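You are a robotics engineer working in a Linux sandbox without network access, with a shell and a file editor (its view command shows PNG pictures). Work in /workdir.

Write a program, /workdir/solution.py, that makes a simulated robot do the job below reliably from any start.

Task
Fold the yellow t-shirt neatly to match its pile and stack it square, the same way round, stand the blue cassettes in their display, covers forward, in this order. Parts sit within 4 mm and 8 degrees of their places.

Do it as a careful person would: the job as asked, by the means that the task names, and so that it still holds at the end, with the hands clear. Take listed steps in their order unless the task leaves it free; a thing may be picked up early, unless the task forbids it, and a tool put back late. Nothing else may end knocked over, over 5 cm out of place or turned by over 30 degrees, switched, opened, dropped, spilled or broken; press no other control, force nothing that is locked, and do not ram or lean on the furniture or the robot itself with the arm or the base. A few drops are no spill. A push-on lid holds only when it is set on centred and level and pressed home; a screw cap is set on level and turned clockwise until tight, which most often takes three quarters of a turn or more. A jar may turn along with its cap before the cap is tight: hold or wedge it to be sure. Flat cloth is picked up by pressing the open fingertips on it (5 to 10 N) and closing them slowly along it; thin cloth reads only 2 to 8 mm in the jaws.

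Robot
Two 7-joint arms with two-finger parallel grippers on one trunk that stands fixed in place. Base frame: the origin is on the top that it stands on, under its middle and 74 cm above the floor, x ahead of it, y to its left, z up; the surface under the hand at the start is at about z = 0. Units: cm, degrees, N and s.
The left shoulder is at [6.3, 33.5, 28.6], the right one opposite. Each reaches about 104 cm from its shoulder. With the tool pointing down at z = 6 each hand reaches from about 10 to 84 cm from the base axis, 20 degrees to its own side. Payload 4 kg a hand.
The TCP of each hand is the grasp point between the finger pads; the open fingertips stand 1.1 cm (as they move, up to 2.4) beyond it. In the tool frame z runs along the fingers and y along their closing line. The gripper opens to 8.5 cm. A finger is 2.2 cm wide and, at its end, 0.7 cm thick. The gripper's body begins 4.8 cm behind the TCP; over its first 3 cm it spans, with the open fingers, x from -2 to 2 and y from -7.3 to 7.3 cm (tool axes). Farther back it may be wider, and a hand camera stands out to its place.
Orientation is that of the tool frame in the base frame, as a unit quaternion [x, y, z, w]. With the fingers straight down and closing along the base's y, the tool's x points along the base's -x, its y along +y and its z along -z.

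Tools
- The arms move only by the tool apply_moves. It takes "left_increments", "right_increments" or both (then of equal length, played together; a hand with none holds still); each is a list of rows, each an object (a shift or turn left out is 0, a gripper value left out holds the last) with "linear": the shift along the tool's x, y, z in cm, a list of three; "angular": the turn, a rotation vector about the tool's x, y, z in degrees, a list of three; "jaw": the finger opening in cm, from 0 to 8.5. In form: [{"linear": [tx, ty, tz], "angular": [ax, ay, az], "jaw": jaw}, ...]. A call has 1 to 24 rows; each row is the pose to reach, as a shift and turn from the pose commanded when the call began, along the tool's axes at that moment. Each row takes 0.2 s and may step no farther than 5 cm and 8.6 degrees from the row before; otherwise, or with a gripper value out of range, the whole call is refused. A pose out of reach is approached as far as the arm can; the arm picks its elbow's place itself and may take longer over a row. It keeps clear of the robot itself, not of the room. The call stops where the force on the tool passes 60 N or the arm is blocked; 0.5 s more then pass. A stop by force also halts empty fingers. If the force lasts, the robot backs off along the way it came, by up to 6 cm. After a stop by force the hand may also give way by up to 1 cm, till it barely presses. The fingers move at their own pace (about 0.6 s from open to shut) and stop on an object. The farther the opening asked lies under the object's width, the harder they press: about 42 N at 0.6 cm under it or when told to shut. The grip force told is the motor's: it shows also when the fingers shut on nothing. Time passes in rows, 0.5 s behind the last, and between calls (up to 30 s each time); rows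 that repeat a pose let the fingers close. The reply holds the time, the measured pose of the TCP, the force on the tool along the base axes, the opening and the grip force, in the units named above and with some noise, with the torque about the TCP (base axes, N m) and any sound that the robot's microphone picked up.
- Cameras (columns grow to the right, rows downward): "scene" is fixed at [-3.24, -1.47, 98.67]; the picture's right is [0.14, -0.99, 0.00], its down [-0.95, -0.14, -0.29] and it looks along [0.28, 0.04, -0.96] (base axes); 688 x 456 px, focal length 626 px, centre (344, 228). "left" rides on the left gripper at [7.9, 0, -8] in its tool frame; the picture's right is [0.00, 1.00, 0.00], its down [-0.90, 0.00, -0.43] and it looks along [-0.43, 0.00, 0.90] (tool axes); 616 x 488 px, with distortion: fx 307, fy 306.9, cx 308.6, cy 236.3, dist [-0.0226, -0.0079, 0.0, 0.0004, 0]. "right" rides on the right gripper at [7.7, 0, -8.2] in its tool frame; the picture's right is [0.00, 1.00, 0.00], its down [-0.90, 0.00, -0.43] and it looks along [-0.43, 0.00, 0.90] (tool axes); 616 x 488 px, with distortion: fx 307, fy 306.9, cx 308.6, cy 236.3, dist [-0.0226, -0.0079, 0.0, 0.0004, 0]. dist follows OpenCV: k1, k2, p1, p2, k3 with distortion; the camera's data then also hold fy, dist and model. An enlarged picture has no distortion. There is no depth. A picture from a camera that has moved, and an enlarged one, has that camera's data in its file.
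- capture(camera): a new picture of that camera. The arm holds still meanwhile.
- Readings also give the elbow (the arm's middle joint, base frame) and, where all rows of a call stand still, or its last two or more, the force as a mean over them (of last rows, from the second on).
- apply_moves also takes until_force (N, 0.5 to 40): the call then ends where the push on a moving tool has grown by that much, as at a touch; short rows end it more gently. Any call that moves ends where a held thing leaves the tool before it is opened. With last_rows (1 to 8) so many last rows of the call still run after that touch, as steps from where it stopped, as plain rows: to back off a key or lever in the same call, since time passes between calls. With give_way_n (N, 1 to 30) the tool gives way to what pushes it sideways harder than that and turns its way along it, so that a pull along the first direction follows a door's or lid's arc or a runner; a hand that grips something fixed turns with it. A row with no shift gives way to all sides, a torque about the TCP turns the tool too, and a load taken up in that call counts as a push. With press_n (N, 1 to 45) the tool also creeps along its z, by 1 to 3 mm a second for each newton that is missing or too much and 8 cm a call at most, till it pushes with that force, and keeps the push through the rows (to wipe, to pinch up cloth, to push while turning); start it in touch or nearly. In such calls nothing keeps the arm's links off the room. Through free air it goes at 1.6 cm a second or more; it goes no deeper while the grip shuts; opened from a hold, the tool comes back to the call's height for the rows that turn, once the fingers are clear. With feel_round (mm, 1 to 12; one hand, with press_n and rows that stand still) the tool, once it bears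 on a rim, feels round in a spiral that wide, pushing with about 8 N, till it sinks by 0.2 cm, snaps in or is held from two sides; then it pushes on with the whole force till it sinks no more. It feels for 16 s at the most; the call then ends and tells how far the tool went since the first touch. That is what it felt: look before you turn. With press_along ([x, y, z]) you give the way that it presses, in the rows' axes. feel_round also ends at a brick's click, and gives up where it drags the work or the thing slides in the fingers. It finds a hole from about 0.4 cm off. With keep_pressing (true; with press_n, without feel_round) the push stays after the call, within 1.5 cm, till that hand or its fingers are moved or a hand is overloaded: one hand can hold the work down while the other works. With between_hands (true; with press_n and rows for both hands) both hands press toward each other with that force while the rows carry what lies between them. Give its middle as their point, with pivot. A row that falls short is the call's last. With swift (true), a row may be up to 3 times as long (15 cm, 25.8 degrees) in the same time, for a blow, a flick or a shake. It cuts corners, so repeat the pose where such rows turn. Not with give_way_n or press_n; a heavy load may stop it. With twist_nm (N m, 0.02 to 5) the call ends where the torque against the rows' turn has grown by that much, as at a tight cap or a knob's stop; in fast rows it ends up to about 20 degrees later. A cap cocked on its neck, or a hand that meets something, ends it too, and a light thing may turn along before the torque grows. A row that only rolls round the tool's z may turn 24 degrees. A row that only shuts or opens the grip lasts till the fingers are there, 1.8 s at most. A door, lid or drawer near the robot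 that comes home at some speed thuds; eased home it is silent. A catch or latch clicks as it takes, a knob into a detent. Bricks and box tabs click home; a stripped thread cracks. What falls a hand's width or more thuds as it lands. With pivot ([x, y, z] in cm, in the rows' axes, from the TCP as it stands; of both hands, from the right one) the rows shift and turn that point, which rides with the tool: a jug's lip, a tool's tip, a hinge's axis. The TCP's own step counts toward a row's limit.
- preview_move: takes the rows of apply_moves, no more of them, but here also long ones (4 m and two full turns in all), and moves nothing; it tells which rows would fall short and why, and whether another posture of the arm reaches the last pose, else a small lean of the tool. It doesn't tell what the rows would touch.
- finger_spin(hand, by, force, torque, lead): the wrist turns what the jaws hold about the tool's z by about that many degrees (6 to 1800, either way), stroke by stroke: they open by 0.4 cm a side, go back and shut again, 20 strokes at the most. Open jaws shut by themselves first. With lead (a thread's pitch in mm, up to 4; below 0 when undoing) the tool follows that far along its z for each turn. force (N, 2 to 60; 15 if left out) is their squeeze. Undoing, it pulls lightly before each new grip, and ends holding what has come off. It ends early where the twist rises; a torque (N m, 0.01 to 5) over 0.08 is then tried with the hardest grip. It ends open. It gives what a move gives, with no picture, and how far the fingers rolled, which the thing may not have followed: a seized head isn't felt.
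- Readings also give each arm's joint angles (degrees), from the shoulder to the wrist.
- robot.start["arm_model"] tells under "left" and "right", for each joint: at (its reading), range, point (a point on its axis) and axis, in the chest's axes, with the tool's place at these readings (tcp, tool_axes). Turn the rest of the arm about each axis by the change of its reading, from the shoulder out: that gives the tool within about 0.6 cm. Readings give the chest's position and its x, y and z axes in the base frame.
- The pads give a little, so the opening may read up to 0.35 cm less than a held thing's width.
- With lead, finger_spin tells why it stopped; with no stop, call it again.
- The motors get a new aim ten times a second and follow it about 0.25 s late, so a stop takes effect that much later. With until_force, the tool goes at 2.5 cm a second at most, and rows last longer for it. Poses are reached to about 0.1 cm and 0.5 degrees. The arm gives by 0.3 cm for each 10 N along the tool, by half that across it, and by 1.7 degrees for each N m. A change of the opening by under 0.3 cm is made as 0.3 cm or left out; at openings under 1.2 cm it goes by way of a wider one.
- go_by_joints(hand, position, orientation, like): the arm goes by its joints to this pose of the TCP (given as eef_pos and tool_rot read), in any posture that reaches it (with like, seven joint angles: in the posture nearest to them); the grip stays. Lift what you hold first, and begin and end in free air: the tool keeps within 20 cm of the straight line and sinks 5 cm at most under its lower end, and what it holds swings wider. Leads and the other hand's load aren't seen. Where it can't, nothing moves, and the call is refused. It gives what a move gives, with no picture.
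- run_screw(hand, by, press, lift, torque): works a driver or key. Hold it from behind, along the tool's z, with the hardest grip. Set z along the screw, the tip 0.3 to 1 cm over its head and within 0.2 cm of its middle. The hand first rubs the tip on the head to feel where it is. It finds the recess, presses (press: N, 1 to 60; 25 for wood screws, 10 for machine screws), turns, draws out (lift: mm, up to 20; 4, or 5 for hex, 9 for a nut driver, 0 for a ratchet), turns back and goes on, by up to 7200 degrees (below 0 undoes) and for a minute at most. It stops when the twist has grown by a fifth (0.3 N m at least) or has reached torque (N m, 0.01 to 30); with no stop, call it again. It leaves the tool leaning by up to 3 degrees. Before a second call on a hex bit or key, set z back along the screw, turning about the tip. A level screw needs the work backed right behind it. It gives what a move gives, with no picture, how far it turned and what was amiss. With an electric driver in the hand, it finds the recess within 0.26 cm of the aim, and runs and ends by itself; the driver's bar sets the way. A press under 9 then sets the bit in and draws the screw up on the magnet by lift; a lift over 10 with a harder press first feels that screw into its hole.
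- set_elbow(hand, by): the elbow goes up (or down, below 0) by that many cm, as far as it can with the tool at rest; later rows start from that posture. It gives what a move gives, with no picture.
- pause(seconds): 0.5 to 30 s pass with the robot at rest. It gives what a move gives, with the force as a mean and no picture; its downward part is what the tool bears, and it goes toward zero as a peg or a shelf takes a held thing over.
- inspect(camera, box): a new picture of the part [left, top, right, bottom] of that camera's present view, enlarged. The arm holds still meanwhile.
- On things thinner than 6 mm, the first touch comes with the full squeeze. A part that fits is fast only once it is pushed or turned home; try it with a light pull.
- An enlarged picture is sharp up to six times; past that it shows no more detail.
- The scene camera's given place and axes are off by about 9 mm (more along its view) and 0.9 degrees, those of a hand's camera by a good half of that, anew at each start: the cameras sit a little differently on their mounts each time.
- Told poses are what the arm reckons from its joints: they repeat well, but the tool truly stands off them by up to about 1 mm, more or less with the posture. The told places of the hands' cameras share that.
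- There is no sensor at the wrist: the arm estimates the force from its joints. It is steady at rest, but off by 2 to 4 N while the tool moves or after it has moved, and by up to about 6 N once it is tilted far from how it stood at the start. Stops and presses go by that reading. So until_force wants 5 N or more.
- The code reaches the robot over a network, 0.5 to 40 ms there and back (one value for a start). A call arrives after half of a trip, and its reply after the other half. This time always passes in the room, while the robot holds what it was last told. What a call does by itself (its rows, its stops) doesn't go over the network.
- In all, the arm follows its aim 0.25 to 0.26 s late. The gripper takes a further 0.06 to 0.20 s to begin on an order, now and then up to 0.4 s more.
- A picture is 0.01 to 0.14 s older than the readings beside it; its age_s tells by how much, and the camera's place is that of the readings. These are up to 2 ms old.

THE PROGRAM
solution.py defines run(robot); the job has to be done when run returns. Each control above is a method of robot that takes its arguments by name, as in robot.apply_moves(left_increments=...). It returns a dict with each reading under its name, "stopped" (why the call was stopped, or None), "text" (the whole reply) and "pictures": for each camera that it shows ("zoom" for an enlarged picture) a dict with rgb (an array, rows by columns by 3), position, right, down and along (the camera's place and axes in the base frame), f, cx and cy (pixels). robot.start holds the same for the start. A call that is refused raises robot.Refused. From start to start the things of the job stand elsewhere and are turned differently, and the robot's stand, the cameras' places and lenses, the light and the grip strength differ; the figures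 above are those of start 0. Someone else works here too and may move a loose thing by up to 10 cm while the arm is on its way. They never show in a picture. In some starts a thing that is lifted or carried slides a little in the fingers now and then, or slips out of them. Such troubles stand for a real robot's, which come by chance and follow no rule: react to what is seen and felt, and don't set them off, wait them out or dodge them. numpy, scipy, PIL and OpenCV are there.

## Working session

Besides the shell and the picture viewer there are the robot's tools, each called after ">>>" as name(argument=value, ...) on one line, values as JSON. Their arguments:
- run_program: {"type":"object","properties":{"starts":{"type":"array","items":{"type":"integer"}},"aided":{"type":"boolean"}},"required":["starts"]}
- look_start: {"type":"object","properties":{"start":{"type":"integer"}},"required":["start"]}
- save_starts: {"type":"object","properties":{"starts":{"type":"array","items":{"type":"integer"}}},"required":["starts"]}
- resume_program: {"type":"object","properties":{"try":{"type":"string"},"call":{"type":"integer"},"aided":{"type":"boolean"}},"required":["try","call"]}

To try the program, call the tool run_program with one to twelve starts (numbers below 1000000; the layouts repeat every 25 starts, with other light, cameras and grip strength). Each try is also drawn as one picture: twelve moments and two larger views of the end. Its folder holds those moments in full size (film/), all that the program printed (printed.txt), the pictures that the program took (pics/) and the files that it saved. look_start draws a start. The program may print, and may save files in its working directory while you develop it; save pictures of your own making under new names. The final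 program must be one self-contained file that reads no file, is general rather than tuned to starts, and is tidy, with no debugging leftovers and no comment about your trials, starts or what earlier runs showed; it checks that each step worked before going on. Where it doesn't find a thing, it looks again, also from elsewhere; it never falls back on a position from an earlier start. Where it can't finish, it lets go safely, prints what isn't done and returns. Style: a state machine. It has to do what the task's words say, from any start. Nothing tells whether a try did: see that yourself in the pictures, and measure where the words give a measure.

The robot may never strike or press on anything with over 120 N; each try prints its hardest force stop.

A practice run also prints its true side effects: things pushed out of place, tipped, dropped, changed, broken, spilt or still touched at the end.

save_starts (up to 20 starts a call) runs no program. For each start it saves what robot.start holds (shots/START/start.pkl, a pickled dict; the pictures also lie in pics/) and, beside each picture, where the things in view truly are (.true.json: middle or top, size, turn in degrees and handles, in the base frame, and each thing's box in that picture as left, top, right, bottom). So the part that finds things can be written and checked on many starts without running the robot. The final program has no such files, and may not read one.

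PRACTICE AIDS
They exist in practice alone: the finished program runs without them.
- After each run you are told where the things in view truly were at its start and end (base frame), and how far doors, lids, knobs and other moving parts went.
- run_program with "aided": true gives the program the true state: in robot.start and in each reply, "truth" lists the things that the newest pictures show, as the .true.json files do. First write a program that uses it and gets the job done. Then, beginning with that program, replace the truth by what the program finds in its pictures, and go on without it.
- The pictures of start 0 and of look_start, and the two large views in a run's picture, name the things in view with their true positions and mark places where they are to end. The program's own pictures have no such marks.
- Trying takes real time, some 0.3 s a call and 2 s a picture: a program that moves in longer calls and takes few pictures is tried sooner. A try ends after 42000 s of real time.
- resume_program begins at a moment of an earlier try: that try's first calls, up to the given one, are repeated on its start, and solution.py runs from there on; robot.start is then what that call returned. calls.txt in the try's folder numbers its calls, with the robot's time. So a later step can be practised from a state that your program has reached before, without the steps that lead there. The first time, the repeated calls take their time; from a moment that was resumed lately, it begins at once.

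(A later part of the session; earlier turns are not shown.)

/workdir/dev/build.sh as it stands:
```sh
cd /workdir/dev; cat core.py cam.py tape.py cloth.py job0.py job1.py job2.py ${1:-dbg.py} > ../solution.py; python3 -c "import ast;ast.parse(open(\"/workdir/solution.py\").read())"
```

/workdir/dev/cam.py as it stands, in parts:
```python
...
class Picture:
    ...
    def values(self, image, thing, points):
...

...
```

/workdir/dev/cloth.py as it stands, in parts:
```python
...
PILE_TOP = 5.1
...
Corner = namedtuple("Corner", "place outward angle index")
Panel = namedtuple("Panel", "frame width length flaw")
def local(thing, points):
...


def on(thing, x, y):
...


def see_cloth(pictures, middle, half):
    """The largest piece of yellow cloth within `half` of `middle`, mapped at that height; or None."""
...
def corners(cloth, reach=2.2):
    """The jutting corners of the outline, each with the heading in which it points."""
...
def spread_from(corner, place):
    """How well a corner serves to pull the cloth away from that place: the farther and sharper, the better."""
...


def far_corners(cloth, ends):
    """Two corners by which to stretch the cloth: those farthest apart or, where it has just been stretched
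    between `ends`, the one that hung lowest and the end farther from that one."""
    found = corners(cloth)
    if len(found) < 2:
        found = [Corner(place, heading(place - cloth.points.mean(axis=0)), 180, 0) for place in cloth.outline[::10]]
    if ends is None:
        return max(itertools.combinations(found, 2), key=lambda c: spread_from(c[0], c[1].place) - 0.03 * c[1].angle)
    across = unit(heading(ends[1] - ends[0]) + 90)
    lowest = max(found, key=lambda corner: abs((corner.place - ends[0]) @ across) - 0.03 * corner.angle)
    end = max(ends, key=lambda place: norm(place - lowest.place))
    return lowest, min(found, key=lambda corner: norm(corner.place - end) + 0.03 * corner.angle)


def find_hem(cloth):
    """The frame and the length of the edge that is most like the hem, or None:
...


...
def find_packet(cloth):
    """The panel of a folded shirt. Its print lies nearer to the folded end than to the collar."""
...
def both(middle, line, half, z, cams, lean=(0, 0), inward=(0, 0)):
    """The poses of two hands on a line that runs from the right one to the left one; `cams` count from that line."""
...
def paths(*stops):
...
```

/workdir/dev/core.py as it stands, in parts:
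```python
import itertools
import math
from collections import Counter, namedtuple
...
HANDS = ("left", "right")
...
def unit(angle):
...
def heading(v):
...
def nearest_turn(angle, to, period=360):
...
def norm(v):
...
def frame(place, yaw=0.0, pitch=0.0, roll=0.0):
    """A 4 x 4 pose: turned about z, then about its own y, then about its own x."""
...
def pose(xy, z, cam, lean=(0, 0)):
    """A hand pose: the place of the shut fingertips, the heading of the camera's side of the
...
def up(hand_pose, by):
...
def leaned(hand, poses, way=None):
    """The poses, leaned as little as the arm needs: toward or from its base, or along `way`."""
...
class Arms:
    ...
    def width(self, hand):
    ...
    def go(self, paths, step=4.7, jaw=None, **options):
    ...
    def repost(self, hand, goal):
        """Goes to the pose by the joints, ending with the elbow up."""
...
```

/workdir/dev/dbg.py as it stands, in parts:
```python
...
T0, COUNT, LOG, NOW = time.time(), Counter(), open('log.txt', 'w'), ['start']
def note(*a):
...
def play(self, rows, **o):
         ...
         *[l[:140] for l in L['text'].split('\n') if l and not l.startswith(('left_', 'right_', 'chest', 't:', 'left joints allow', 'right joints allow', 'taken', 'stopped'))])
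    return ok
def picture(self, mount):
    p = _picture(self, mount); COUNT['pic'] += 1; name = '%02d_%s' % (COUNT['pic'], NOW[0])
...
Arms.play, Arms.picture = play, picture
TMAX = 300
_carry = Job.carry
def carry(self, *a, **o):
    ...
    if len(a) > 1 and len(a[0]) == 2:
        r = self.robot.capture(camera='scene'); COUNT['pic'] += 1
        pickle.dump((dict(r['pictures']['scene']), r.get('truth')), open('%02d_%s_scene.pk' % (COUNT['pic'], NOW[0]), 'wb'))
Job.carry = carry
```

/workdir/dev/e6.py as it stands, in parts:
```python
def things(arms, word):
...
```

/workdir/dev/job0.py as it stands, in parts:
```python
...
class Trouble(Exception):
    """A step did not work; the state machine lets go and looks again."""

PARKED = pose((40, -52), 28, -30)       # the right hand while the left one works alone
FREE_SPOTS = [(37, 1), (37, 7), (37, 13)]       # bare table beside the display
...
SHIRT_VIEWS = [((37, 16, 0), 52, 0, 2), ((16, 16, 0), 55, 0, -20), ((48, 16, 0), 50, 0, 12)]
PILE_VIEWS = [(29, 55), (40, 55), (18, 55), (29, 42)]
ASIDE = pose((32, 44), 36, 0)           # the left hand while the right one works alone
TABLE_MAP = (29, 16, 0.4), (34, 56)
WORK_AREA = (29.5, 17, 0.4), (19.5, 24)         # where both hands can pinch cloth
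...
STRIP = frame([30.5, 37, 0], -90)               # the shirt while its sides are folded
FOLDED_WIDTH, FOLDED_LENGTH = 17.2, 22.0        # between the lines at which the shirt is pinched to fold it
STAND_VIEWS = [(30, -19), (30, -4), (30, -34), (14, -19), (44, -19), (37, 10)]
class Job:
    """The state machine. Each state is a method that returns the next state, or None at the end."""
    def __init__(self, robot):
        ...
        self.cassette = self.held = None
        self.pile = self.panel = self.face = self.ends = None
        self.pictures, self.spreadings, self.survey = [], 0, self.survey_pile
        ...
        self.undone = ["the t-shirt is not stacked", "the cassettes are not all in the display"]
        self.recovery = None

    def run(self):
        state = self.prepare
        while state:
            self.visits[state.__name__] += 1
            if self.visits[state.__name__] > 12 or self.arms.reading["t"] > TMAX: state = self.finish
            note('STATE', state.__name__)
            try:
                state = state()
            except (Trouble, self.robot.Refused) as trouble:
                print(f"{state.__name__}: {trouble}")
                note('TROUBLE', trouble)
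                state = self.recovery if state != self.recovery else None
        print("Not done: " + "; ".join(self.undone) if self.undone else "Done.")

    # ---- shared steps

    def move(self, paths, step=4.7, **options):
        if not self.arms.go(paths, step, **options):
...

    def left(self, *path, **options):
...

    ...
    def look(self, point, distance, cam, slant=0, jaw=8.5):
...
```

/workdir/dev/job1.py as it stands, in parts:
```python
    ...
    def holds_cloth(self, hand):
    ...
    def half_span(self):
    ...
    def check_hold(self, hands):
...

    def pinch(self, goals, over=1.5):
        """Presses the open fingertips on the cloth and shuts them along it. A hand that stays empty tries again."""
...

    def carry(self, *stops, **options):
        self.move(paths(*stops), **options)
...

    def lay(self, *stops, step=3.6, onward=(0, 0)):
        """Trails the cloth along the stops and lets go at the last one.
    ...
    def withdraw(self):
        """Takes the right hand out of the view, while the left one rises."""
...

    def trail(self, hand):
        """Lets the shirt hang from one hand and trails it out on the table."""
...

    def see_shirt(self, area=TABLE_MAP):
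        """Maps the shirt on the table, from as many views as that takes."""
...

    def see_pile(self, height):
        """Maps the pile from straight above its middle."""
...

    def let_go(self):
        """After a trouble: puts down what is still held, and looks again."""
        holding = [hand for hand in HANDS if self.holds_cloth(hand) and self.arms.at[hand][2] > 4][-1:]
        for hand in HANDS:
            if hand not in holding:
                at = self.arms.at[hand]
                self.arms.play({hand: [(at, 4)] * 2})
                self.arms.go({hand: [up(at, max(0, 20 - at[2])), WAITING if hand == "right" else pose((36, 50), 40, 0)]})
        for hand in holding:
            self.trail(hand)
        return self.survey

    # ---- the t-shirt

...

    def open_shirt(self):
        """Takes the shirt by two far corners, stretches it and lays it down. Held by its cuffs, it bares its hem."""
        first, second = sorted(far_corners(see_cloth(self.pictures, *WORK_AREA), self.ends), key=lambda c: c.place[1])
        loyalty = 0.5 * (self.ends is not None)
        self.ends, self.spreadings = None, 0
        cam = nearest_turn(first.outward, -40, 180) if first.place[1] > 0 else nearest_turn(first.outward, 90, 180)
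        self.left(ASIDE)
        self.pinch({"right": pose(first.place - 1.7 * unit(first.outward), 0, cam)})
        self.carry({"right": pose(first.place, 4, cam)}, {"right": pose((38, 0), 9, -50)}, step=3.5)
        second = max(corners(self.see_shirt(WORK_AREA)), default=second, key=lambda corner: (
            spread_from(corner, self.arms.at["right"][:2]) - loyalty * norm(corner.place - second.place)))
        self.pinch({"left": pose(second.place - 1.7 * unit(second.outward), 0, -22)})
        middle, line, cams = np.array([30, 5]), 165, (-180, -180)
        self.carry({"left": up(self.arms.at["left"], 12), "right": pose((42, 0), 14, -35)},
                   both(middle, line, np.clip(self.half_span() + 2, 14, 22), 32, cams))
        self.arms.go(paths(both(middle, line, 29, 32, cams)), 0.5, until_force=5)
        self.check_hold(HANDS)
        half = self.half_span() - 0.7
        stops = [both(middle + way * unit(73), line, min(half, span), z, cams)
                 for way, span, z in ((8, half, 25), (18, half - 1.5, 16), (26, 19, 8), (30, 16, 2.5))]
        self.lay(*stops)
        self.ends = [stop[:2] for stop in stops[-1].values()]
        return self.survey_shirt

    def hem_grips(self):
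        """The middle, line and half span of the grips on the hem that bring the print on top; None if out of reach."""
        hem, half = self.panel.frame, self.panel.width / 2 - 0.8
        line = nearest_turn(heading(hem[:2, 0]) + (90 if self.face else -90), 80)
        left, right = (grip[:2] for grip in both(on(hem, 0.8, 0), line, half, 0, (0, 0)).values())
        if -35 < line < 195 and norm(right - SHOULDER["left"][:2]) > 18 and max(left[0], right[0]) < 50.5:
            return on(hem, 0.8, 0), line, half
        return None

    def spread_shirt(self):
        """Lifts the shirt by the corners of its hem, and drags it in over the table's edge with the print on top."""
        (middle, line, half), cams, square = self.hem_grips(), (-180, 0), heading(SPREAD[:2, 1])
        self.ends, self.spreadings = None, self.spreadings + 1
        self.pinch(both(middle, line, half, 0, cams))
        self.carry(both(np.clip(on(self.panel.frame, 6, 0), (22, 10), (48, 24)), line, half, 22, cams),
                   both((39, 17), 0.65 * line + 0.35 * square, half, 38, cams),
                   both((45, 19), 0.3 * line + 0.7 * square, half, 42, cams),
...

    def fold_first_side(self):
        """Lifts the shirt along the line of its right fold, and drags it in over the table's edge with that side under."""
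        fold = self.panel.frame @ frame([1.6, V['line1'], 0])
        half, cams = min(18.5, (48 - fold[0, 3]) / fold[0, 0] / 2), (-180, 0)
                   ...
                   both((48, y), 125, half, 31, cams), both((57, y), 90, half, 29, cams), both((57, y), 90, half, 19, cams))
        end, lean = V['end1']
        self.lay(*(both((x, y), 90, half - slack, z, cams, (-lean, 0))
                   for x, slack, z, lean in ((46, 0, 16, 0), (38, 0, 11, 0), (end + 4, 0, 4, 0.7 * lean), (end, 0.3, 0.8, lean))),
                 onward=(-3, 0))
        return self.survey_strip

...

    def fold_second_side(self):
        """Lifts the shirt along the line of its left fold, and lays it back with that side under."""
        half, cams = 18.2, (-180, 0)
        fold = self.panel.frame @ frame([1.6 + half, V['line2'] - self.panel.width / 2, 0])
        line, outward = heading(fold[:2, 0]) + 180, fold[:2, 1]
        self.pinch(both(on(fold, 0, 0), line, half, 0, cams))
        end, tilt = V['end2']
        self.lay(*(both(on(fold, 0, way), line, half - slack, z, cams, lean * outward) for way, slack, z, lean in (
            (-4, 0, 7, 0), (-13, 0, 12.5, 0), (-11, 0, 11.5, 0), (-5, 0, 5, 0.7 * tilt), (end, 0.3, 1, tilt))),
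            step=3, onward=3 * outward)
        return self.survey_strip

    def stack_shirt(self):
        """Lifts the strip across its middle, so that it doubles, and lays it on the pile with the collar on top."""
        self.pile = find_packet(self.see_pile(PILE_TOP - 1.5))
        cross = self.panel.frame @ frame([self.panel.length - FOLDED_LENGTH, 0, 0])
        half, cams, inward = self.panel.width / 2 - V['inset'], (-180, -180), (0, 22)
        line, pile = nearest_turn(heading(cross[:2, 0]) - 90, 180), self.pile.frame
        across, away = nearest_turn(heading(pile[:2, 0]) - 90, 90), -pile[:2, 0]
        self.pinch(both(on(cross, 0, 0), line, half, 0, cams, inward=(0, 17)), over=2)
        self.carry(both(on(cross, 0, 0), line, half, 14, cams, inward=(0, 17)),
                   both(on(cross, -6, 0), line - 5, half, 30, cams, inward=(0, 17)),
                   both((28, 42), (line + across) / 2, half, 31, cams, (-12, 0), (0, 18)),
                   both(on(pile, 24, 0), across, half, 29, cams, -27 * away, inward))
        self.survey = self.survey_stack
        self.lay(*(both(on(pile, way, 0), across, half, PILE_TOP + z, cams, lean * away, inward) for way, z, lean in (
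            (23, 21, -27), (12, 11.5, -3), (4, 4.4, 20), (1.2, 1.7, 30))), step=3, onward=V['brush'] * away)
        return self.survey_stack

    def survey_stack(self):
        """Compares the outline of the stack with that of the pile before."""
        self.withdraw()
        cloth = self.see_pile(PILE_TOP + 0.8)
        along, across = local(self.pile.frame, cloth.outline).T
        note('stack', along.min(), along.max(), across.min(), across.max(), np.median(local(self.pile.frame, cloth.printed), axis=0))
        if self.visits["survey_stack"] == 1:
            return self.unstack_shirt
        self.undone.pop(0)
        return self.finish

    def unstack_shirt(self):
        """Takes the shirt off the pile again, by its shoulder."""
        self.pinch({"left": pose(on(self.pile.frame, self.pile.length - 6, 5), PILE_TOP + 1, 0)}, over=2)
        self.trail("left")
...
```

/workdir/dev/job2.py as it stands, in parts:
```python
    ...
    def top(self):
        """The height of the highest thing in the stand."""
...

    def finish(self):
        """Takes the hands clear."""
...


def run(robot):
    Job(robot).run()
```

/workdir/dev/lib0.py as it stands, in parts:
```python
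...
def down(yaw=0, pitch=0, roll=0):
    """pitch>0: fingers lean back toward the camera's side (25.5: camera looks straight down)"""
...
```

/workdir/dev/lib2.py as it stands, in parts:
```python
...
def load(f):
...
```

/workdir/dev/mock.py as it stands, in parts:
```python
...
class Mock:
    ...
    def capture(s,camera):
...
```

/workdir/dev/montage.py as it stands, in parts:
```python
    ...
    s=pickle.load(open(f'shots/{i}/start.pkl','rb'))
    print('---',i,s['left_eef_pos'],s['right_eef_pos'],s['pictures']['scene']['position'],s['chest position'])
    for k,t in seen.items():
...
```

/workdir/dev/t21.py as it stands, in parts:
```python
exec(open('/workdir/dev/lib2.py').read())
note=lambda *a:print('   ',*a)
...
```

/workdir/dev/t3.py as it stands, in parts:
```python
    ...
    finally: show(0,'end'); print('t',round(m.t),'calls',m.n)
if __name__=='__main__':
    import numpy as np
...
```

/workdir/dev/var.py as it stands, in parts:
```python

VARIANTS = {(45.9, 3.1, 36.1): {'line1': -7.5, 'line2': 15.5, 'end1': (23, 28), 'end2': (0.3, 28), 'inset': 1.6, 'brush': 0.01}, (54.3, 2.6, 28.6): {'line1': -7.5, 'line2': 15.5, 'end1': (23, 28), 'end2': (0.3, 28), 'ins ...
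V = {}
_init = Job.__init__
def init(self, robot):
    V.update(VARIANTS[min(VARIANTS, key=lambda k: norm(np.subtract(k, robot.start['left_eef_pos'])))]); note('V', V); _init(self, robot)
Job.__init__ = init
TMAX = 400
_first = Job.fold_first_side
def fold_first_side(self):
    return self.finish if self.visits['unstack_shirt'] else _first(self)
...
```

View /workdir/dev/v.png

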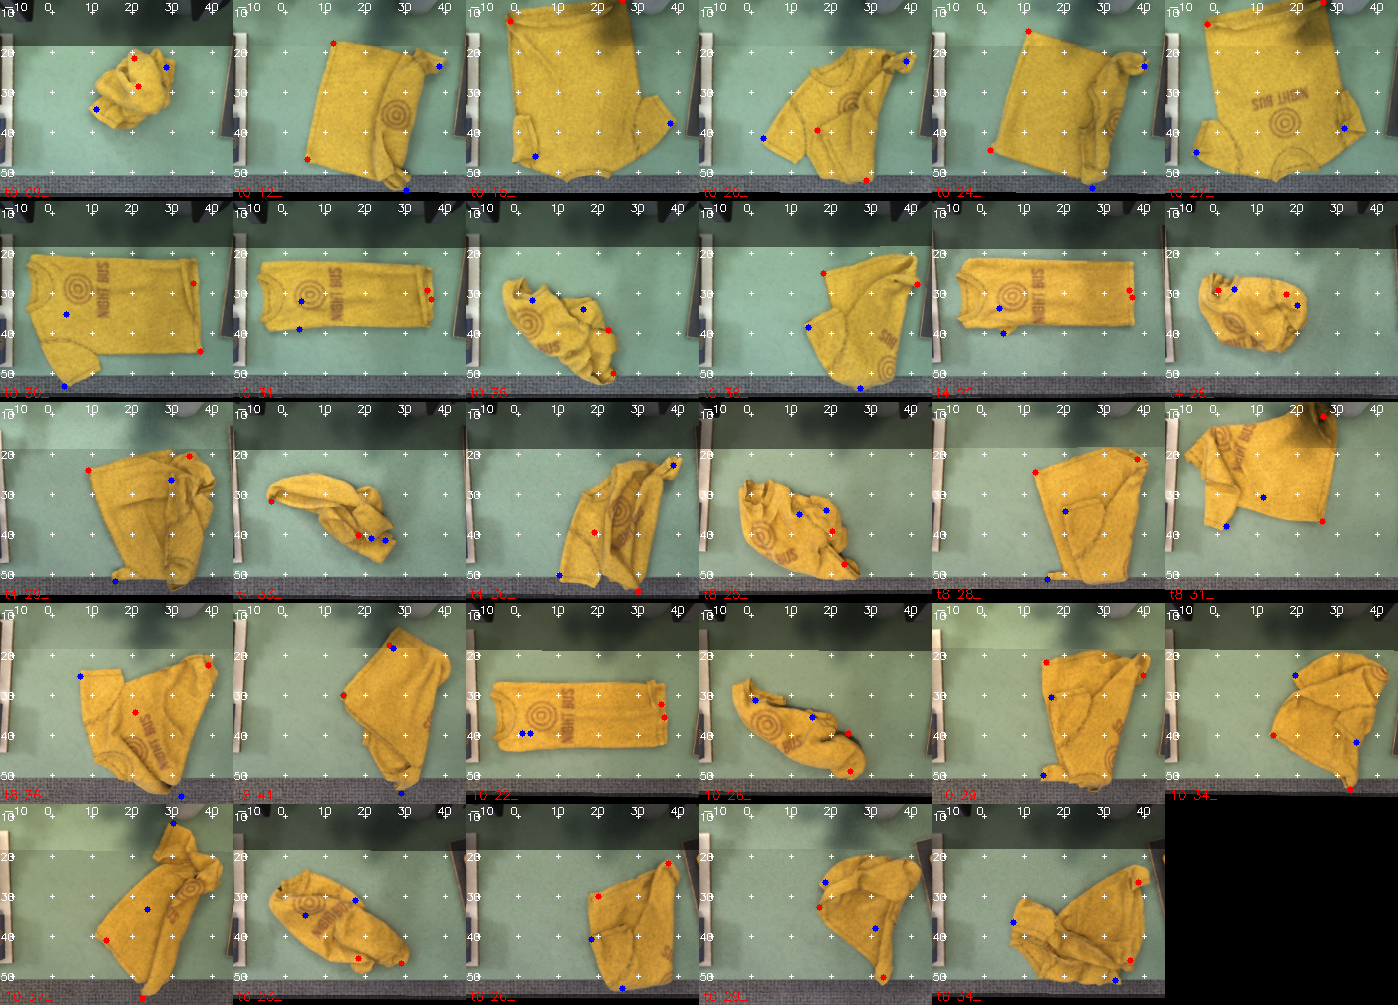

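```bash
cd /workdir; python3 - <<'E'
import re,glob,numpy as np
for f in sorted(glob.glob('runs/017_start*/log.txt')):
    st=None; out=[]; pic=''
    for l in open(f):
        if l.startswith('STATE'):
            st=l.split()[1]
            if st=='finish': break
        elif l.startswith('  pic'): pic=l.split()[1][:2]
        elif st=='open_shirt' and l.startswith('  . t') and 'EARLY' in l:
            m=re.findall(r'([lr]) \[([^\]]*)\] w([\d.]+)',l)
            if len(m)==2:
                P=[np.array(eval(p))[:3] for h,p,w in m]; out.append('%s:%.1f(%s,%s)'%(pic,np.linalg.norm(P[0]-P[1]),m[0][2],m[1][2]))
    print(f[9:16],out)
E
sed -n 1,200p runs/017_start4/log.txt | grep -A400 "STATE survey_pile" | cut -c1-200 | head -75
```

```text
start0/ ['10:52.2(0.29,0.29)', '18:49.1(0.32,0.32)', '22:48.8(0.4,0.32)', '36:36.0(0.45,0.45)', '39:41.5(0.4,0.45)']
start1/ ['11:46.5(0.33,0.43)', '28:22.8(0.4,0.4)']
start10 ['12:46.0(0.33,0.36)', '27:41.9(0.45,0.33)', '32:28.8(0.48,0.39)', '35:47.1(0.45,0.27)', '41:40.7(0.48,0.33)']
start11 ['11:51.5(0.29,0.4)', '21:46.1(0.29,0.2)', '26:35.4(0.23,0.4)', '31:44.4(0.29,0.23)', '36:40.3(0.32,0.29)', '42:46.6(0.36,0.32)']
start2/ ['11:47.1(0.33,0.36)', '26:36.7(0.43,0.26)', '31:38.0(0.23,0.4)', '37:37.8(0.23,0.56)']
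start3/ ['12:51.8(0.29,0.32)', '25:25.3(0.26,0.7)']
start4/ ['12:51.4(0.28,0.36)', '27:27.5(0.48,0.36)', '31:44.1(0.0,0.36)', '34:44.6(0.44,0.36)', '37:48.4(0.4,0.32)']
start5/ ['10:51.2(0.32,0.36)', '26:28.0(0.0,0.28)', '28:37.6(0.36,0.4)', '34:43.1(0.32,0.32)']
start6/ ['11:46.6(0.36,0.48)', '24:36.2(0.41,0.48)', '27:31.6(0.41,0.36)', '32:29.2(0.31,0.41)', '35:34.2(0.36,0.53)']
start7/ ['11:44.9(0.32,0.41)', '22:24.7(0.24,0.53)', '22:25.6(2.52,2.52)', '27:51.5(0.27,0.32)', '31:32.5(0.41,0.36)', '36:44.1(0.44,0.36)']
start8/ ['10:51.4(0.28,0.32)', '26:37.6(0.43,0.28)', '34:43.1(0.32,0.48)', '39:36.6(0.41,0.32)']
start9/ ['13:51.5(0.29,0.4)']
STATE survey_pile
  . t 39.1 real 139 l [22.5, 54.9, 40.3, 0.1, 8.4, 0.0] w8.53 e[-9, 60, 57]  
  pic 08_survey_pile
pile [  37.36   57.03 -175.1 ] [18.46 22.5   0.26]
STATE survey_shirt
  . t 42.6 real 153 l [28.2, 39.6, 40.3, 0.3, 0.3, -0.1] w3.96 e[-2, 48, 67] r [30.0, -20.0, 24.0, 60.0, -0.0, 0.3] w4.04 e[5, -34, 71]  
  . t 45.1 real 161 l [29.2, 16.1, 40.3, -0.1, 10.3, -0.0] w8.48 e[3, 40, 70]  
  pic 09_survey_shirt
  . t 47.1 real 169 l [24.9, 16.1, 43.1, 0.1, -10.3, -1.2] w8.48 e[6, 35, 71]  
  pic 10_survey_shirt
hem 6
STATE open_shirt
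  . t 49.8 real 180 l [32.0, 44.0, 36.0, -0.1, 0.2, 0.2] w8.48 e[0, 41, 70]  
  . t 54.8 real 205 r [34.2, 11.1, 1.5, -90.0, 0.2, -0.0] w4.04 e[23, -8, 57]  
  . t 59.0 real 375 r [34.3, 11.3, 0.2, -90.2, 0.5, 0.6] w0.4 e[23, -7, 57]  
  . t 60.9 real 462 r [37.9, -0.1, 8.7, -50.1, -0.2, -0.7] w0.4 e[25, -19, 63]  
  . t 63.6 real 580 l [29.2, 16.1, 40.3, 0.0, 10.2, 0.1] w8.48 e[2, 39, 70]  
  pic 11_open_shirt
  . t 65.6 real 659 l [24.8, 16.0, 43.1, 0.1, -10.0, -1.2] w8.48 e[5, 35, 71]  
  pic 12_open_shirt
  . t 68.3 real 766 l [23.1, 29.3, 1.5, -21.9, -14.8, 6.0] w4.0 e[26, 22, 64]  
  . t 76.8 real 1131 l [22.8, 29.4, 0.7, -22.0, -14.8, 5.6] w0.44 e[27, 23, 64]  
  . t 79.3 real 1250 l [12.0, 9.6, 31.7, -14.9, 0.2, 0.7] w0.28 e[4, 39, 70] r [48.0, 0.3, 31.6, -14.9, -0.2, -0.6] w0.36 e[27, -22, 64]  
  . t 83.2 real 1361 l [5.1, 11.5, 31.8, -14.9, 0.4, 0.1] w0.28 e[3, 43, 69] r [54.8, -1.5, 31.8, -14.8, -0.5, -0.4] w0.36 e[31, -21, 60] stopped in row 17 (left hand): the force on the tool changed b
  . t 88.2 real 1487 l [23.1, 37.8, 9.9, -15.2, -13.6, -3.8] w2.48 e[17, 32, 69] r [54.4, 29.6, 10.1, -14.7, 9.9, 13.0] w2.44 e[32, -4, 45]  
STATE survey_shirt
  . t 91.9 real 1516 l [28.6, 30.9, 33.9, -7.6, -0.2, -0.2] w4.0 e[-2, 36, 70] r [30.0, -20.0, 23.9, 59.7, 0.3, 0.4] w4.04 e[5, -34, 71]  
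  . t 93.3 real 1519 l [29.1, 16.0, 40.3, 0.0, 9.5, 0.1] w8.53 e[0, 37, 70]  
  pic 14_survey_shirt
  . t 94.6 real 1526 l [25.0, 16.0, 43.1, -0.1, -10.8, -1.6] w8.53 e[5, 34, 71]  
  pic 15_survey_shirt
  . t 96.1 real 1531 l [33.6, 15.9, 36.3, -0.1, 19.5, -0.0] w8.53 e[-1, 37, 70]  
  pic 16_survey_shirt
hem 3.1
face 47.24000000000001 4.400000000000001 16.592044425514857 20.78954961668691
body False True [32.4   7.2  79.07] [32.23 30.5   0.74] 29.49847453682987
STATE spread_shirt
  . t 100.3 real 1549 l [18.9, 10.8, 1.5, -10.7, -1.4, 0.0] w4.04 e[20, 18, 66] r [46.8, 5.8, 1.5, 169.3, 0.2, -0.0] w4.04 e[40, -21, 50]  
  . t 109.2 real 1796 l [18.9, 10.9, 0.2, -10.6, -1.2, 0.2] w0.36 e[20, 16, 64] r [46.8, 6.0, 0.3, 169.6, 0.2, 0.7] w0.28 e[40, -21, 50]  
  . t 114.0 real 1916 l [57.5, 32.0, 21.6, -88.1, -0.2, -0.2] w0.32 e[28, 30, 65] r [58.5, 3.9, 21.6, 91.8, 0.5, -0.5] w0.28 e[37, -19, 53]  
  . t 119.2 real 2043 l [6.7, 24.1, 8.1, -79.8, -31.8, 16.7] w2.52 e[19, 18, 66] r [11.2, -2.3, 8.6, 100.2, -26.1, -0.0] w2.44 e[34, -25, 59]  
STATE survey_shirt
  . t 121.7 real 2055 l [20.3, 24.1, 33.9, -39.6, 0.1, 0.1] w4.0 e[-4, 44, 68] r [30.2, -20.0, 23.9, 59.8, -0.2, 0.1] w4.04 e[5, -34, 71]  
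  . t 123.5 real 2060 l [29.2, 15.9, 40.2, 0.0, 10.3, 0.1] w8.53 e[1, 38, 70]  
  pic 18_survey_shirt
  . t 124.6 real 2065 l [24.8, 15.8, 43.1, 0.2, -10.3, -1.3] w8.53 e[5, 34, 71]  
  pic 19_survey_shirt
hem 3.5
body True True [ 9.79 10.67  7.85] [31.05 43.58  0.38] 29.165047574108293
STATE fold_first_side
  . t 129.2 real 2092 l [12.5, 3.5, 1.3, 8.1, 0.1, 0.0] w3.96 e[14, 13, 65] r [48.0, 8.3, 1.3, 187.8, -0.5, 0.1] w4.04 e[44, -22, 43]  
  . t 137.8 real 2428 l [12.5, 3.3, 0.3, 7.9, 0.2, -0.1] w0.56 e[14, 12, 64] r [48.1, 8.4, 0.3, 187.6, -0.1, 0.3] w0.4 e[44, -22, 42]  
  . t 142.6 real 2557 l [57.0, 35.4, 18.9, -89.8, -0.2, 0.3] w0.36 e[33, 56, 51] r [56.9, -0.5, 18.5, 90.3, -0.1, -0.2] w0.36 e[40, -27, 52]  
  . t 147.0 real 2691 l [19.9, 35.1, 8.1, -90.1, -27.7, 0.3] w2.48 e[27, 63, 50] r [20.0, -0.2, 8.3, 89.9, -27.9, 0.1] w2.48 e[42, -28, 50]  
STATE survey_strip
  . t 149.5 real 2699 l [27.0, 29.5, 33.9, -45.0, 0.0, 0.1] w4.08 e[5, 52, 66] r [29.9, -20.0, 24.1, 59.8, 0.1, -0.1] w3.96 e[16, -46, 67]  
  . t 151.4 real 2705 l [29.2, 15.9, 40.1, 0.0, 9.9, 0.2] w8.48 e[4, 41, 70]  
  pic 21_survey_strip
strip [ 32.75  37.1  -88.59] [23.81 43.93  0.28] 2.2374732256333587 7.181782549992771 [24.17 -3.59]
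STATE fold_second_side
  . t 155.3 real 2721 l [36.3, 35.6, 1.3, -88.7, -0.2, 0.2] w4.0 e[27, 51, 60] r [37.3, -0.8, 1.4, 91.1, -0.1, -0.2] w3.96 e[40, -27, 52]  
  . t 163.6 real 2996 l [36.4, 35.6, 0.3, -88.9, 0.2, 0.4] w0.84 e[28, 50, 60] r [37.4, -0.6, 0.3, 91.5, -0.0, 0.2] w0.76 e[41, -26, 51]  
  . t 168.4 real 3137 l [39.7, 35.4, 8.3, -88.2, -25.1, -0.9] w2.56 e[33, 54, 53] r [40.4, -0.6, 8.2, 91.0, -25.0, -0.5] w2.48 e[45, -29, 45]  
STATE survey_strip
  . t 171.2 real 3145 l [37.0, 29.9, 33.7, -43.9, -0.2, -0.3] w4.04 e[6, 27, 70] r [30.1, -19.9, 24.0, 60.4, -0.1, -0.3] w3.96 e[16, -46, 67]  
  . t 173.1 real 3151 l [29.4, 16.2, 40.2, 0.3, 9.8, -0.4] w8.53 e[-4, 7, 60]  
  pic 22_survey_strip
strip [ 30.12  37.27 -90.71] [16.27 44.52  0.16] 0.30990664897150033 2.344219811161743 [24.1   2.56]
STATE stack_shirt
  . t 175.5 real 3161 l [19.7, 56.3, 39.9, 0.1, 8.1, -0.7] w8.53 e[7, 26, 70]  
  pic 23_stack_shirt
  . t 179.1 real 3184 l [23.2, 15.1, 1.6, -0.5, -2.6, 0.5] w4.0 e[4, -8, 35] r [36.3, 14.7, 1.9, -0.6, -17.0, -0.0] w3.96 e[38, -13, 46]  
  . t 187.7 real 3522 l [23.3, 15.1, 0.4, -0.6, -2.1, 0.4] w0.84 e[4, -9, 34] r [35.8, 14.9, 0.6, -0.6, -16.9, 0.1] w0.64 e[39, -13, 46]  
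  . t 192.3 real 3704 l [12.9, 61.6, 28.9, -84.9, -27.1, -2.2] w0.44 e[8, 41, 70] r [14.0, 48.4, 28.6, -85.2, -27.4, 34.4] w0.4 e[23, -1, 49]  
  . t 196.8 real 3898 l [35.6, 63.5, 14.1, -85.1, 29.7, 2.7] w2.52 e[-1, 52, 65] r [36.8, 50.5, 14.2, -85.2, 28.9, 27.5] w2.48 e[14, 5, 44]  
```

```bash
cd /workdir/dev; cp job1.py job1_017.py; cp job0.py job0_017.py; cp cloth.py cloth_017.py; python3 - <<'E'
import re
def sub(f,a,b):
    s=open(f).read(); assert s.count(a)==1,(f,a,s.count(a)); open(f,'w').write(s.replace(a,b))
def between(f,a,b,new):
    s=open(f).read(); i=s.index(a); j=s.index(b,i+1); open(f,'w').write(s[:i]+new+s[j:])
between('job0.py','    def run(self):','    # ---- shared steps','''    def run(self):
        state = self.prepare
        while state and self.visits[state.__name__] < MOST_VISITS:
            self.visits[state.__name__] += 1
            note('STATE', state.__name__)
            try:
                state = state()
            except (Trouble, self.robot.Refused) as trouble:
                print(f"{state.__name__}: {trouble}")
                note('TROUBLE', trouble)
                state = self.recovery
        for step in [self.recovery] * bool(state) + [self.clear_hands]:
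            with contextlib.suppress(Trouble, self.robot.Refused):
                step()
        print("Not done: " + "; ".join(self.undone) if self.undone else "Done.")

''')
sub('core.py','import itertools\n','import contextlib\nimport itertools\n')
sub('job0.py','PARKED = ','MOST_VISITS = 16                # to one state, before the job is given up\nPARKED = ')
sub('job0.py','ASIDE = pose((32, 44), 36, 0) ','ASIDE = pose((26, 56), 36, 0) ')
sub('job0.py','FOLDED_WIDTH, FOLDED_LENGTH = 17.2, 22.0','FOLDED_WIDTH, FOLDED_LENGTH = 17.5, 22.8')
sub('job0.py','self.pile = self.panel = self.face = self.ends = None','self.pile = self.panel = self.face = None\n        self.ends, self.stretched = [], False')
sub('job0.py','        self.recovery = None\n','        self.recovery = self.prepare\n')
between('job2.py','    def finish(self):','def run(robot)','''    def clear_hands(self):
        """Opens both hands and takes them up and away from the things."""
        for hand, rest in (("right", PARKED), ("left", pose((34, 10), 30, -30))):
            at = self.arms.at[hand]
            self.arms.go({hand: [up(at, max(0, 22 - at[2])), rest]}, jaw=4)


''')
s=open('job2.py').read().replace('return self.finish','return None'); open('job2.py','w').write(s)
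between('cloth.py','def far_corners(cloth, ends):','def find_hem','''def some_corners(cloth):
    """The corners of the cloth or, where it has too few, points all round it."""
    found = corners(cloth)
    return found if len(found) > 1 else [Corner(place, heading(place - cloth.points.mean(axis=0)), 180, 0)
                                         for place in cloth.outline[::10]]


def far_pair(cloth):
    """The two corners that lie farthest apart."""
    return max(itertools.combinations(some_corners(cloth), 2), key=lambda c: spread_from(c[0], c[1].place) - 0.03 * c[1].angle)


def lowest_corner(cloth, ends):
    """The corner that hung lowest while the cloth was held at `ends`, where it has just been let go."""
    ends = ends or [cloth.points.mean(axis=0)]
    chord = np.linspace(ends[0], ends[-1], 20)
    return max(some_corners(cloth), key=lambda corner: min(spread_from(corner, place) for place in chord))


''')
between('job1.py','    def pinch(self','    def carry(self','''    def pinch(self, goals, over=1.5, opening=4):
        """Presses the open fingertips on the cloth and shuts them along it. A hand that stays empty tries again."""
        goals = {hand: leaned(hand, goal, unit(goal[3]))[0] for hand, goal in goals.items()}
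        self.move({hand: [up(self.arms.at[hand], max(0, 18 - self.arms.at[hand][2])), up(goal, 17), up(goal, over)]
                   for hand, goal in goals.items()}, jaw=opening)
        empty = list(goals)
        for force in (7, 9.5, 6):
            self.gather(empty, opening, force)
            empty = [hand for hand in empty if not self.holds_cloth(hand)]
            if not empty:
                return
            self.arms.play({hand: [(up(goals[hand], over), opening)] * 3 for hand in empty})
        self.arms.play({hand: [(self.arms.at[hand], 4)] * 2 for hand in goals})
        raise Trouble("the fingers do not catch the cloth")

    def gather(self, hands, opening, force):
        jaws = [None] * 7 + list(np.arange(opening - 1.1, 0.5, -1.05)) + [0, 0]
        self.arms.play({hand: [(self.arms.at[hand], jaw) for jaw in jaws] for hand in hands}, press_n=force)

''')
between('job1.py','    def trail(self','    def see_shirt','''    def trailing(self, hand, height):
        """The stops at which one hand lets the shirt hang free, and then trails it out with its lowest corner last."""
        at = self.arms.at[hand]
        return [{hand: stop} for stop in (up(at, max(0, 25 - at[2])), pose((45, 32), 56, -20), pose((41, 8), 32, -35),
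                                          pose((38, 0), height, -50))]

    def trail(self, hand):
        self.ends, self.stretched, self.survey = [], False, self.survey_shirt
        self.lay(*self.trailing(hand, 4))
        self.ends = [self.arms.at[hand][:2]]

''')
between('job1.py','    def let_go(self','    # ---- the t-shirt','''    def let_go(self):
        """After a trouble: lays down what is still held, and looks again."""
        holding = [hand for hand in HANDS if self.holds_cloth(hand) and self.arms.at[hand][2] > 4][-1:]
        for hand, aside in (("right", PARKED), ("left", ASIDE)):
            if hand not in holding:
                at = self.arms.at[hand]
                self.arms.play({hand: [(at, 4)] * 2})
                self.arms.go({hand: [up(at, max(0, 20 - at[2])), aside]})
        for hand in holding:
            self.trail(hand)
        return self.survey

''')
between('job1.py','    def open_shirt(self','    def hem_grips','''    def open_shirt(self):
        """Takes the shirt by two far corners: in a fresh heap those farthest apart; after a full stretch the one that hung
        lowest and the end farther from it; otherwise one corner, and then the one that hangs lowest from it."""
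        cloth, fresh = see_cloth(self.pictures, *WORK_AREA), self.visits["open_shirt"] == 1
        if cloth is None:
            raise Trouble("the t-shirt is out of reach")
        first = min(far_pair(cloth), key=lambda corner: corner.place[1]) if fresh else lowest_corner(cloth, self.ends)
        ends, stretched = self.ends, self.stretched
        self.ends, self.stretched, self.spreadings = [], False, 0
        note('open', fresh, stretched, first.place, ends)
        cam = nearest_turn(first.outward, -20 if first.place[1] > 0 else 90, 180)
        grips = {"right": pose(first.place - 1.7 * unit(first.outward), 0, cam)}
        if stretched:
            end = max(ends, key=lambda place: norm(place - first.place))
            second = min(some_corners(cloth), key=lambda corner: norm(corner.place - end) + 0.03 * corner.angle)
        else:
            self.left(ASIDE)
            self.pinch(grips)
            drag = [{"right": pose(first.place, 4, cam)}, {"right": pose((38, 0), 9, -50)}]
            self.carry(*(drag if fresh else self.trailing("right", 9)), step=3.5)
            second, grips = lowest_corner(self.see_shirt(WORK_AREA), [self.arms.at["right"][:2]]), {}
        self.pinch(grips | {"left": pose(second.place - 1.7 * unit(second.outward), 0, -22)})
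        return self.stretch_shirt

    def stretch_shirt(self):
        """Stretches the shirt between the hands and lays it down. Held by its cuffs, it bares its hem."""
        middle, line, cams = np.array([30, 5]), 165, (-180, -180)
        self.carry({"left": up(self.arms.at["left"], 12), "right": pose((42, 0), 14, -35)},
                   both(middle, line, np.clip(self.half_span() + 2, 14, 20), 32, cams))
        self.arms.go(paths(both(middle, line, 29, 32, cams)), 0.5, until_force=5)
        self.check_hold(HANDS)
        half = self.half_span() - 0.7
        note('span', 2 * self.half_span())
        stops = [both(middle + way * unit(73), line, min(half, span), z, cams)
                 for way, span, z in ((8, half, 25), (18, half - 1.5, 16), (26, 19, 8))]
        stops.append(both((36, 35.8), 170, min(half, 12.5), 2.5, cams))
        self.lay(*stops)
        self.ends, self.stretched = [stop[:2] for stop in stops[-1].values()], half > 20.5
        return self.survey_shirt

''')
sub('job1.py','        self.ends, self.spreadings = None, self.spreadings + 1\n','        self.ends, self.stretched, self.spreadings = [], False, self.spreadings + 1\n')
sub('job1.py',"V['line1']",'-8.2')
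between('job1.py',"        end, lean = V['end1']","        return self.survey_strip",'''        self.lay(*(both((x, y), 90, half - slack, z, cams, (-lean, 0))
                   for x, slack, z, lean in ((46, 0, 16, 0), (38, 0, 11, 0), (27.3, 0, 4, 20), (23.3, 0.3, 0.8, 28))),
                 onward=(-3, 0))
''')
between('job1.py','    def fold_second_side(self','    def unstack_shirt','''    def fold_second_side(self):
        """Lifts the shirt along the line of its left fold, and lays it back with that side under."""
        half, cams = 19.3, (-180, 0)
        fold = self.panel.frame @ frame([1.6 + half, FOLDED_WIDTH - 0.6 - self.panel.width / 2, 0])
        line, outward = heading(fold[:2, 0]) + 180, fold[:2, 1]
        self.pinch(both(on(fold, 0, 0), line, half, 0, cams))
        far, high = V['turn']
        self.lay(*(both(on(fold, 0, way), line, half - slack, z, cams, lean * outward) for way, slack, z, lean in (
            (-4, 0, 7, 0), (-13, 0, high - 0.5, 0), (-far, 0, high, 0), (-12, 0, 11.5, 0), (-5, 0, 5, 20), (0.3, 0.3, 1, 28))),
            step=3, onward=3 * outward)
        return self.survey_strip

    def stack_shirt(self):
        """Lifts the strip across its middle, so that it doubles, and lays it on the pile with the collar on top."""
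        self.pile = find_packet(self.see_pile(PILE_TOP - 1.5))
        cross = self.panel.frame @ frame([self.panel.length - FOLDED_LENGTH, 0, 0])
        half, cams, inward = max(6.4, self.panel.width / 2 - V['inset']), (-180, -180), (0, 22)
        line, pile = nearest_turn(heading(cross[:2, 0]) - 90, 180), self.pile.frame
        across, away = nearest_turn(heading(pile[:2, 0]) - 90, 90), -pile[:2, 0]
        held = self.cross_pinch(both(on(cross, 0, 0), line, half, 0, cams, inward=(0, 17)))
        self.carry(both(on(cross, 0, 0), line, half, 14, cams, inward=(0, 17)),
                   both(on(cross, -6, 0), line - 5, half, 30, cams, inward=(0, 17)),
                   both((28, 42), (line + across) / 2, half, 31, cams, (-12, 0), (0, 18)),
                   both(on(pile, 24, 0), across, half, 29, cams, -27 * away, inward))
        self.survey = self.survey_stack
        self.lay(*(both(on(pile, way, 0), across, half, PILE_TOP + z, cams, lean * away, inward) for way, z, lean in (
            (23.3, FOLDED_LENGTH + 1 - held, -27), (held + 10.3, 11.5, -3), (held + 2.3, 4.4, 20), (held - 0.5, 1.7, 30))),
            step=3, onward=(held + 1) * away)
        return self.survey_stack

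    def survey_stack(self):
        """Compares the outline of the stack with that of the pile before."""
        self.withdraw()
        cloth = self.see_pile(PILE_TOP + 0.8)
        along, across = local(self.pile.frame, cloth.outline).T
        note('stack', along.min(), along.max(), across.min(), across.max(), np.median(local(self.pile.frame, cloth.printed), axis=0))
        if self.visits["survey_stack"] == 1:
            return self.unstack_shirt
        self.undone.pop(0)
        return None

''')
sub('job1.py','''        self.pinch({"left": pose(on(self.pile.frame, self.pile.length - 6, 5)''','''        self.arms.go({"right": [PARKED]})
        self.pinch({"left": pose(on(self.pile.frame, self.pile.length - 6, 5)''')
# dbg: hard kill
sub('dbg.py','    return ok\n','''    if time.time() - T0 > REAL or L['t'] > TMAX or COUNT['calls'] > 900: raise Kill()
    return ok
''')
sub('dbg.py','TMAX = 300\n','''TMAX, REAL = 300, 3600
class Kill(BaseException): pass
def run(robot):
    try: Job(robot).run()
    except Kill: print('killed in', NOW[0])
def snap(self, cam, tag=''):
    r = self.robot.capture(camera=cam); COUNT['pic'] += 1
    pickle.dump((dict(r['pictures'][cam]), r.get('truth')), open('%02d_%s_%s%s.pk' % (COUNT['pic'], NOW[0], cam, tag), 'wb'))
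''')
between('dbg.py',"        r = self.robot.capture(camera='scene')",'Job.carry = carry',"        snap(self, 'scene')\n")
E
cat > mkvar.py <<'E'
# mkvar.py: writes the variant table keyed by the start's left hand position
import pickle,numpy as np
def table(variants):
    return 'VARIANTS = '+repr({tuple(np.round(pickle.load(open(f'/workdir/shots/{s}/start.pkl','rb'))['left_eef_pos']+pickle.load(open(f'/workdir/shots/{s}/start.pkl','rb'))['right_eef_pos'],1).tolist()):v for s,v in variants.items()})+'''
V = {}
_init = Job.__init__
def init(self, robot):
    V.update(VARIANTS[min(VARIANTS, key=lambda k: norm(np.subtract(k, list(robot.start['left_eef_pos']) + list(robot.start['right_eef_pos']))))]); note('V', V); _init(self, robot)
Job.__init__ = init
'''
E
python3 - <<'E'
import sys; sys.path.insert(0,'/workdir/dev')
from mkvar import table
A,B,C=(13.5,12.5),(17,14.5),(20,13.5)
rows=[(6,7,1.6,0,A),(6,7,2.4,0,B),(8.4,7,1.6,0,C),(8.4,7,2.4,0,B),(6,15,1.6,0,B),(6,15,2.4,0,C),(8.4,15,1.6,0,B),(8.4,15,2.4,0,A),
      (4,22,2.4,0,C),(4,7,2.4,0,B),(7,4,2.0,0,C),(5,7,2.0,4,B)]
V={12+i:dict(jaw=j,force=f,inset=n,lift=l,turn=t) for i,(j,f,n,l,t) in enumerate(rows)}
open('/workdir/dev/var.py','w').write('\n'+table(V)+'''
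TMAX, REAL = 520, 7500
def cross_pinch(self, goals):
    goals = {hand: leaned(hand, goal, unit(goal[3]))[0] for hand, goal in goals.items()}
    jaw = V['jaw']; over = 2 - 1.37 * (jaw / 8.5) ** 2.6
    self.move({hand: [up(self.arms.at[hand], max(0, 18 - self.arms.at[hand][2])), up(goal, 17), up(goal, over)] for hand, goal in goals.items()}, jaw=jaw)
    for k in range(2):
        self.gather(HANDS, jaw, V['force'])
        self.arms.play({h: [(up(goals[h], 1.2), 0)] * 2 for h in HANDS})
        note('layers', k, [self.arms.width(h) for h in HANDS]); snap(self, 'right', 'pinch'); snap(self, 'left', 'pinch')
        if min(self.arms.width(h) for h in HANDS) > 0.6 or k == 1:
            break
        if V['lift']:
            self.move({h: [up(goals[h], V['lift'] + 1), up(goals[h], 1.5)] for h in HANDS}, 2)
        self.arms.play({h: [(up(goals[h], over), jaw)] * 4 for h in HANDS})
        snap(self, 'right', 'open')
    self.move({h: [up(goals[h], 9)] for h in HANDS}); snap(self, 'right', 'lifted')
    return jaw / 2 * (1 + 0.15 * k)
Job.cross_pinch = cross_pinch
_first = Job.fold_first_side
def fold_first_side(self):
    if self.visits['unstack_shirt']: raise Kill()
    return _first(self)
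Job.fold_first_side = fold_first_side
''')
print(V)
E
sh build.sh "dbg.py var.py"; grep -n "V\[" job*.py; grep -n "far_corners\|self.finish" job*.py
```

```text
{12: {'jaw': 6, 'force': 7, 'inset': 1.6, 'lift': 0, 'turn': (13.5, 12.5)}, 13: {'jaw': 6, 'force': 7, 'inset': 2.4, 'lift': 0, 'turn': (17, 14.5)}, 14: {'jaw': 8.4, 'force': 7, 'inset': 1.6, 'lift': 0, 'turn': (20, 13.5)}, 15: {'jaw': 8.4, 'force': 7, 'inset': 2.4, 'lift': 0, 'turn': (17, 14.5)}, 16: {'jaw': 6, 'force': 15, 'inset': 1.6, 'lift': 0, 'turn': (17, 14.5)}, 17: {'jaw': 6, 'force': 15, 'inset': 2.4, 'lift': 0, 'turn': (20, 13.5)}, 18: {'jaw': 8.4, 'force': 15, 'inset': 1.6, 'lift': 0, 'turn': (17, 14.5)}, 19: {'jaw': 8.4, 'force': 15, 'inset': 2.4, 'lift': 0, 'turn': (13.5, 12.5)}, 20: {'jaw': 4, 'force': 22, 'inset': 2.4, 'lift': 0, 'turn': (20, 13.5)}, 21: {'jaw': 4, 'force': 7, 'inset': 2.4, 'lift': 0, 'turn': (17, 14.5)}, 22: {'jaw': 7, 'force': 4, 'inset': 2.0, 'lift': 0, 'turn': (20, 13.5)}, 23: {'jaw': 5, 'force': 7, 'inset': 2.0, 'lift': 4, 'turn': (17, 14.5)}}
job1.py:226:        far, high = V['turn']
job1.py:236:        half, cams, inward = max(6.4, self.panel.width / 2 - V['inset']), (-180, -180), (0, 22)
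job1_017.py:172:        fold = self.panel.frame @ frame([1.6, V['line1'], 0])
job1_017.py:179:        end, lean = V['end1']
job1_017.py:201:        fold = self.panel.frame @ frame([1.6 + half, V['line2'] - self.panel.width / 2, 0])
job1_017.py:204:        end, tilt = V['end2']
job1_017.py:214:        half, cams, inward = self.panel.width / 2 - V['inset'], (-180, -180), (0, 22)
job1_017.py:224:            (23, 21, -27), (12, 11.5, -3), (4, 4.4, 20), (1.2, 1.7, 30))), step=3, onward=V['brush'] * away)
job0_017.py:43:            if self.visits[state.__name__] > 12 or self.arms.reading["t"] > TMAX: state = self.finish
job1_017.py:125:        first, second = sorted(far_corners(see_cloth(self.pictures, *WORK_AREA), self.ends), key=lambda c: c.place[1])
job1_017.py:236:        return self.finish
```

```bash
cd /workdir/dev; cat > t22.py <<'E'
exec(open('/workdir/dev/lib2.py').read()+''.join(open('/workdir/dev/'+f).read() for f in('job0.py','job1.py','job2.py')))
from mock import Mock
V=dict(turn=(20,13.5),inset=2.4)
def job():
    m=Mock(0,False); J=Job(m); J.arms.repost('right',PARKED); J.arms.repost('left',pose((30,10),32,-30)); views(J); m.bad=[]; m.n=0; return m,J
def rep(name,m):
    print(name,'t%.0f'%m.t,[(n,'%.1f'%w[0],w[1],'%.1f'%e[0]) for n,w,e in m.bad]); m.bad=[]; m.n=0; m.t=0
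def views(J):
    J.withdraw()
    for v in SHIRT_VIEWS[:2]: J.look(*v)
def cp(self,goals):
    self.pinch(goals,2,8.4); return 4.2
Job.cross_pinch=cp
if __name__=='__main__':
    C=lambda x,y,o:Corner(np.array([x,y],float),o,80,0)
    for stretched,first,second in ((False,C(25,7,-120),C(45,32,80)),(False,C(15,15,170),C(44,30,80)),(False,C(48,33,40),C(44,30,80)),(False,C(25,38,100),C(44,30,80)),(False,C(45,-5,-60),C(44,30,80)),
                                   (True,C(25,7,-120),C(48,34,60)),(True,C(41,3,-80),C(23,38,120)),(True,C(20,12,-100),C(48,34,60))):
        m,J=job(); J.visits['open_shirt']=2; J.stretched=stretched; J.ends=[np.array([23.,38]),np.array([48.,34])]
        see_cloth=lambda *a:1; q=[first,second]; lowest_corner=lambda *a:q.pop(0); some_corners=lambda c:[second]
        J.see_shirt=lambda a:[J.look(*v) for v in SHIRT_VIEWS]
        J.open_shirt(); rep(f'open {stretched} {first.place}',m); J.stretch_shirt(); views(J); rep('   stretch',m)
    m,J=job(); J.panel=Panel(frame([11,11.5,0],10),31,0,0); J.fold_first_side(); views(J); rep('fold1',m)
    m,J=job(); J.panel=Panel(frame([33.7,37,0],-90),24,44.5,0); J.fold_second_side(); views(J); rep(f'fold2',m)
    for c in ((26,56,77),(33,57,90),(26,53,114)):
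        m,J=job(); pile=Panel(frame([*c[:2],0],c[2]+90)@frame([-11.4,0,0]),18.9,22.9,0)
        J.see_pile=lambda h:J.look((*c[:2],h),48,0); find_packet=lambda c:pile
        J.panel=Panel(frame([30.5,37,0],-90),17.5,44.5,0); J.stack_shirt(); rep(f"stack {c}",m); J.withdraw(); J.look((*c[:2],5),48,0); J.unstack_shirt(); views(J); rep(f"  unstack {c}",m)
    J.clear_hands(); rep('clear',m)
E
python3 t22.py
```

```text
open False [25.  7.] t41 []
   stretch t19 [(3, '0.1', 'L.fing-base', '0.0')]
open False [15. 15.] t41 []
   stretch t20 [(4, '0.1', 'L.fing-base', '0.0')]
open False [48. 33.] t41 []
   stretch t20 [(4, '0.1', 'L.fing-base', '0.0')]
open False [25. 38.] t42 []
   stretch t20 [(4, '0.1', 'L.fing-base', '0.0')]
open False [45. -5.] t42 []
   stretch t20 [(4, '0.1', 'L.fing-base', '0.0')]
open True [25.  7.] t21 []
   stretch t20 [(3, '0.0', 'L.fing-base', '0.0')]
open True [41.  3.] t22 []
   stretch t18 [(3, '0.0', 'L.fing-base', '0.0')]
open True [20. 12.] t23 []
   stretch t20 [(3, '0.0', 'L.fing-base', '0.0')]
fold1 t36 []
fold2 t32 []
stack (26, 56, 77) t32 [(2, '1.4', 'L.cam-R.wrist', '0.0'), (3, '1.4', 'L.cam-R.wrist', '0.0'), (4, '-2.8', 'L.upper-R.vision', '0.0'), (5, '-3.2', 'L.base-R.fore', '0.1')]
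  unstack (26, 56, 77) t30 [(1, '-5.2', 'R.upper-pole', '0.0')]
stack (33, 57, 90) t32 [(2, '1.4', 'L.cam-R.wrist', '0.0'), (3, '1.4', 'L.cam-R.wrist', '0.0'), (4, '0.7', 'L.cam-R.wrist', '0.0')]
  unstack (33, 57, 90) t29 []
stack (26, 53, 114) t32 [(2, '1.4', 'L.cam-R.wrist', '0.0'), (3, '1.4', 'L.cam-R.wrist', '0.0'), (4, '0.9', 'L.cam-R.wrist', '0.0')]
  unstack (26, 53, 114) t28 []
clear t4 []
```

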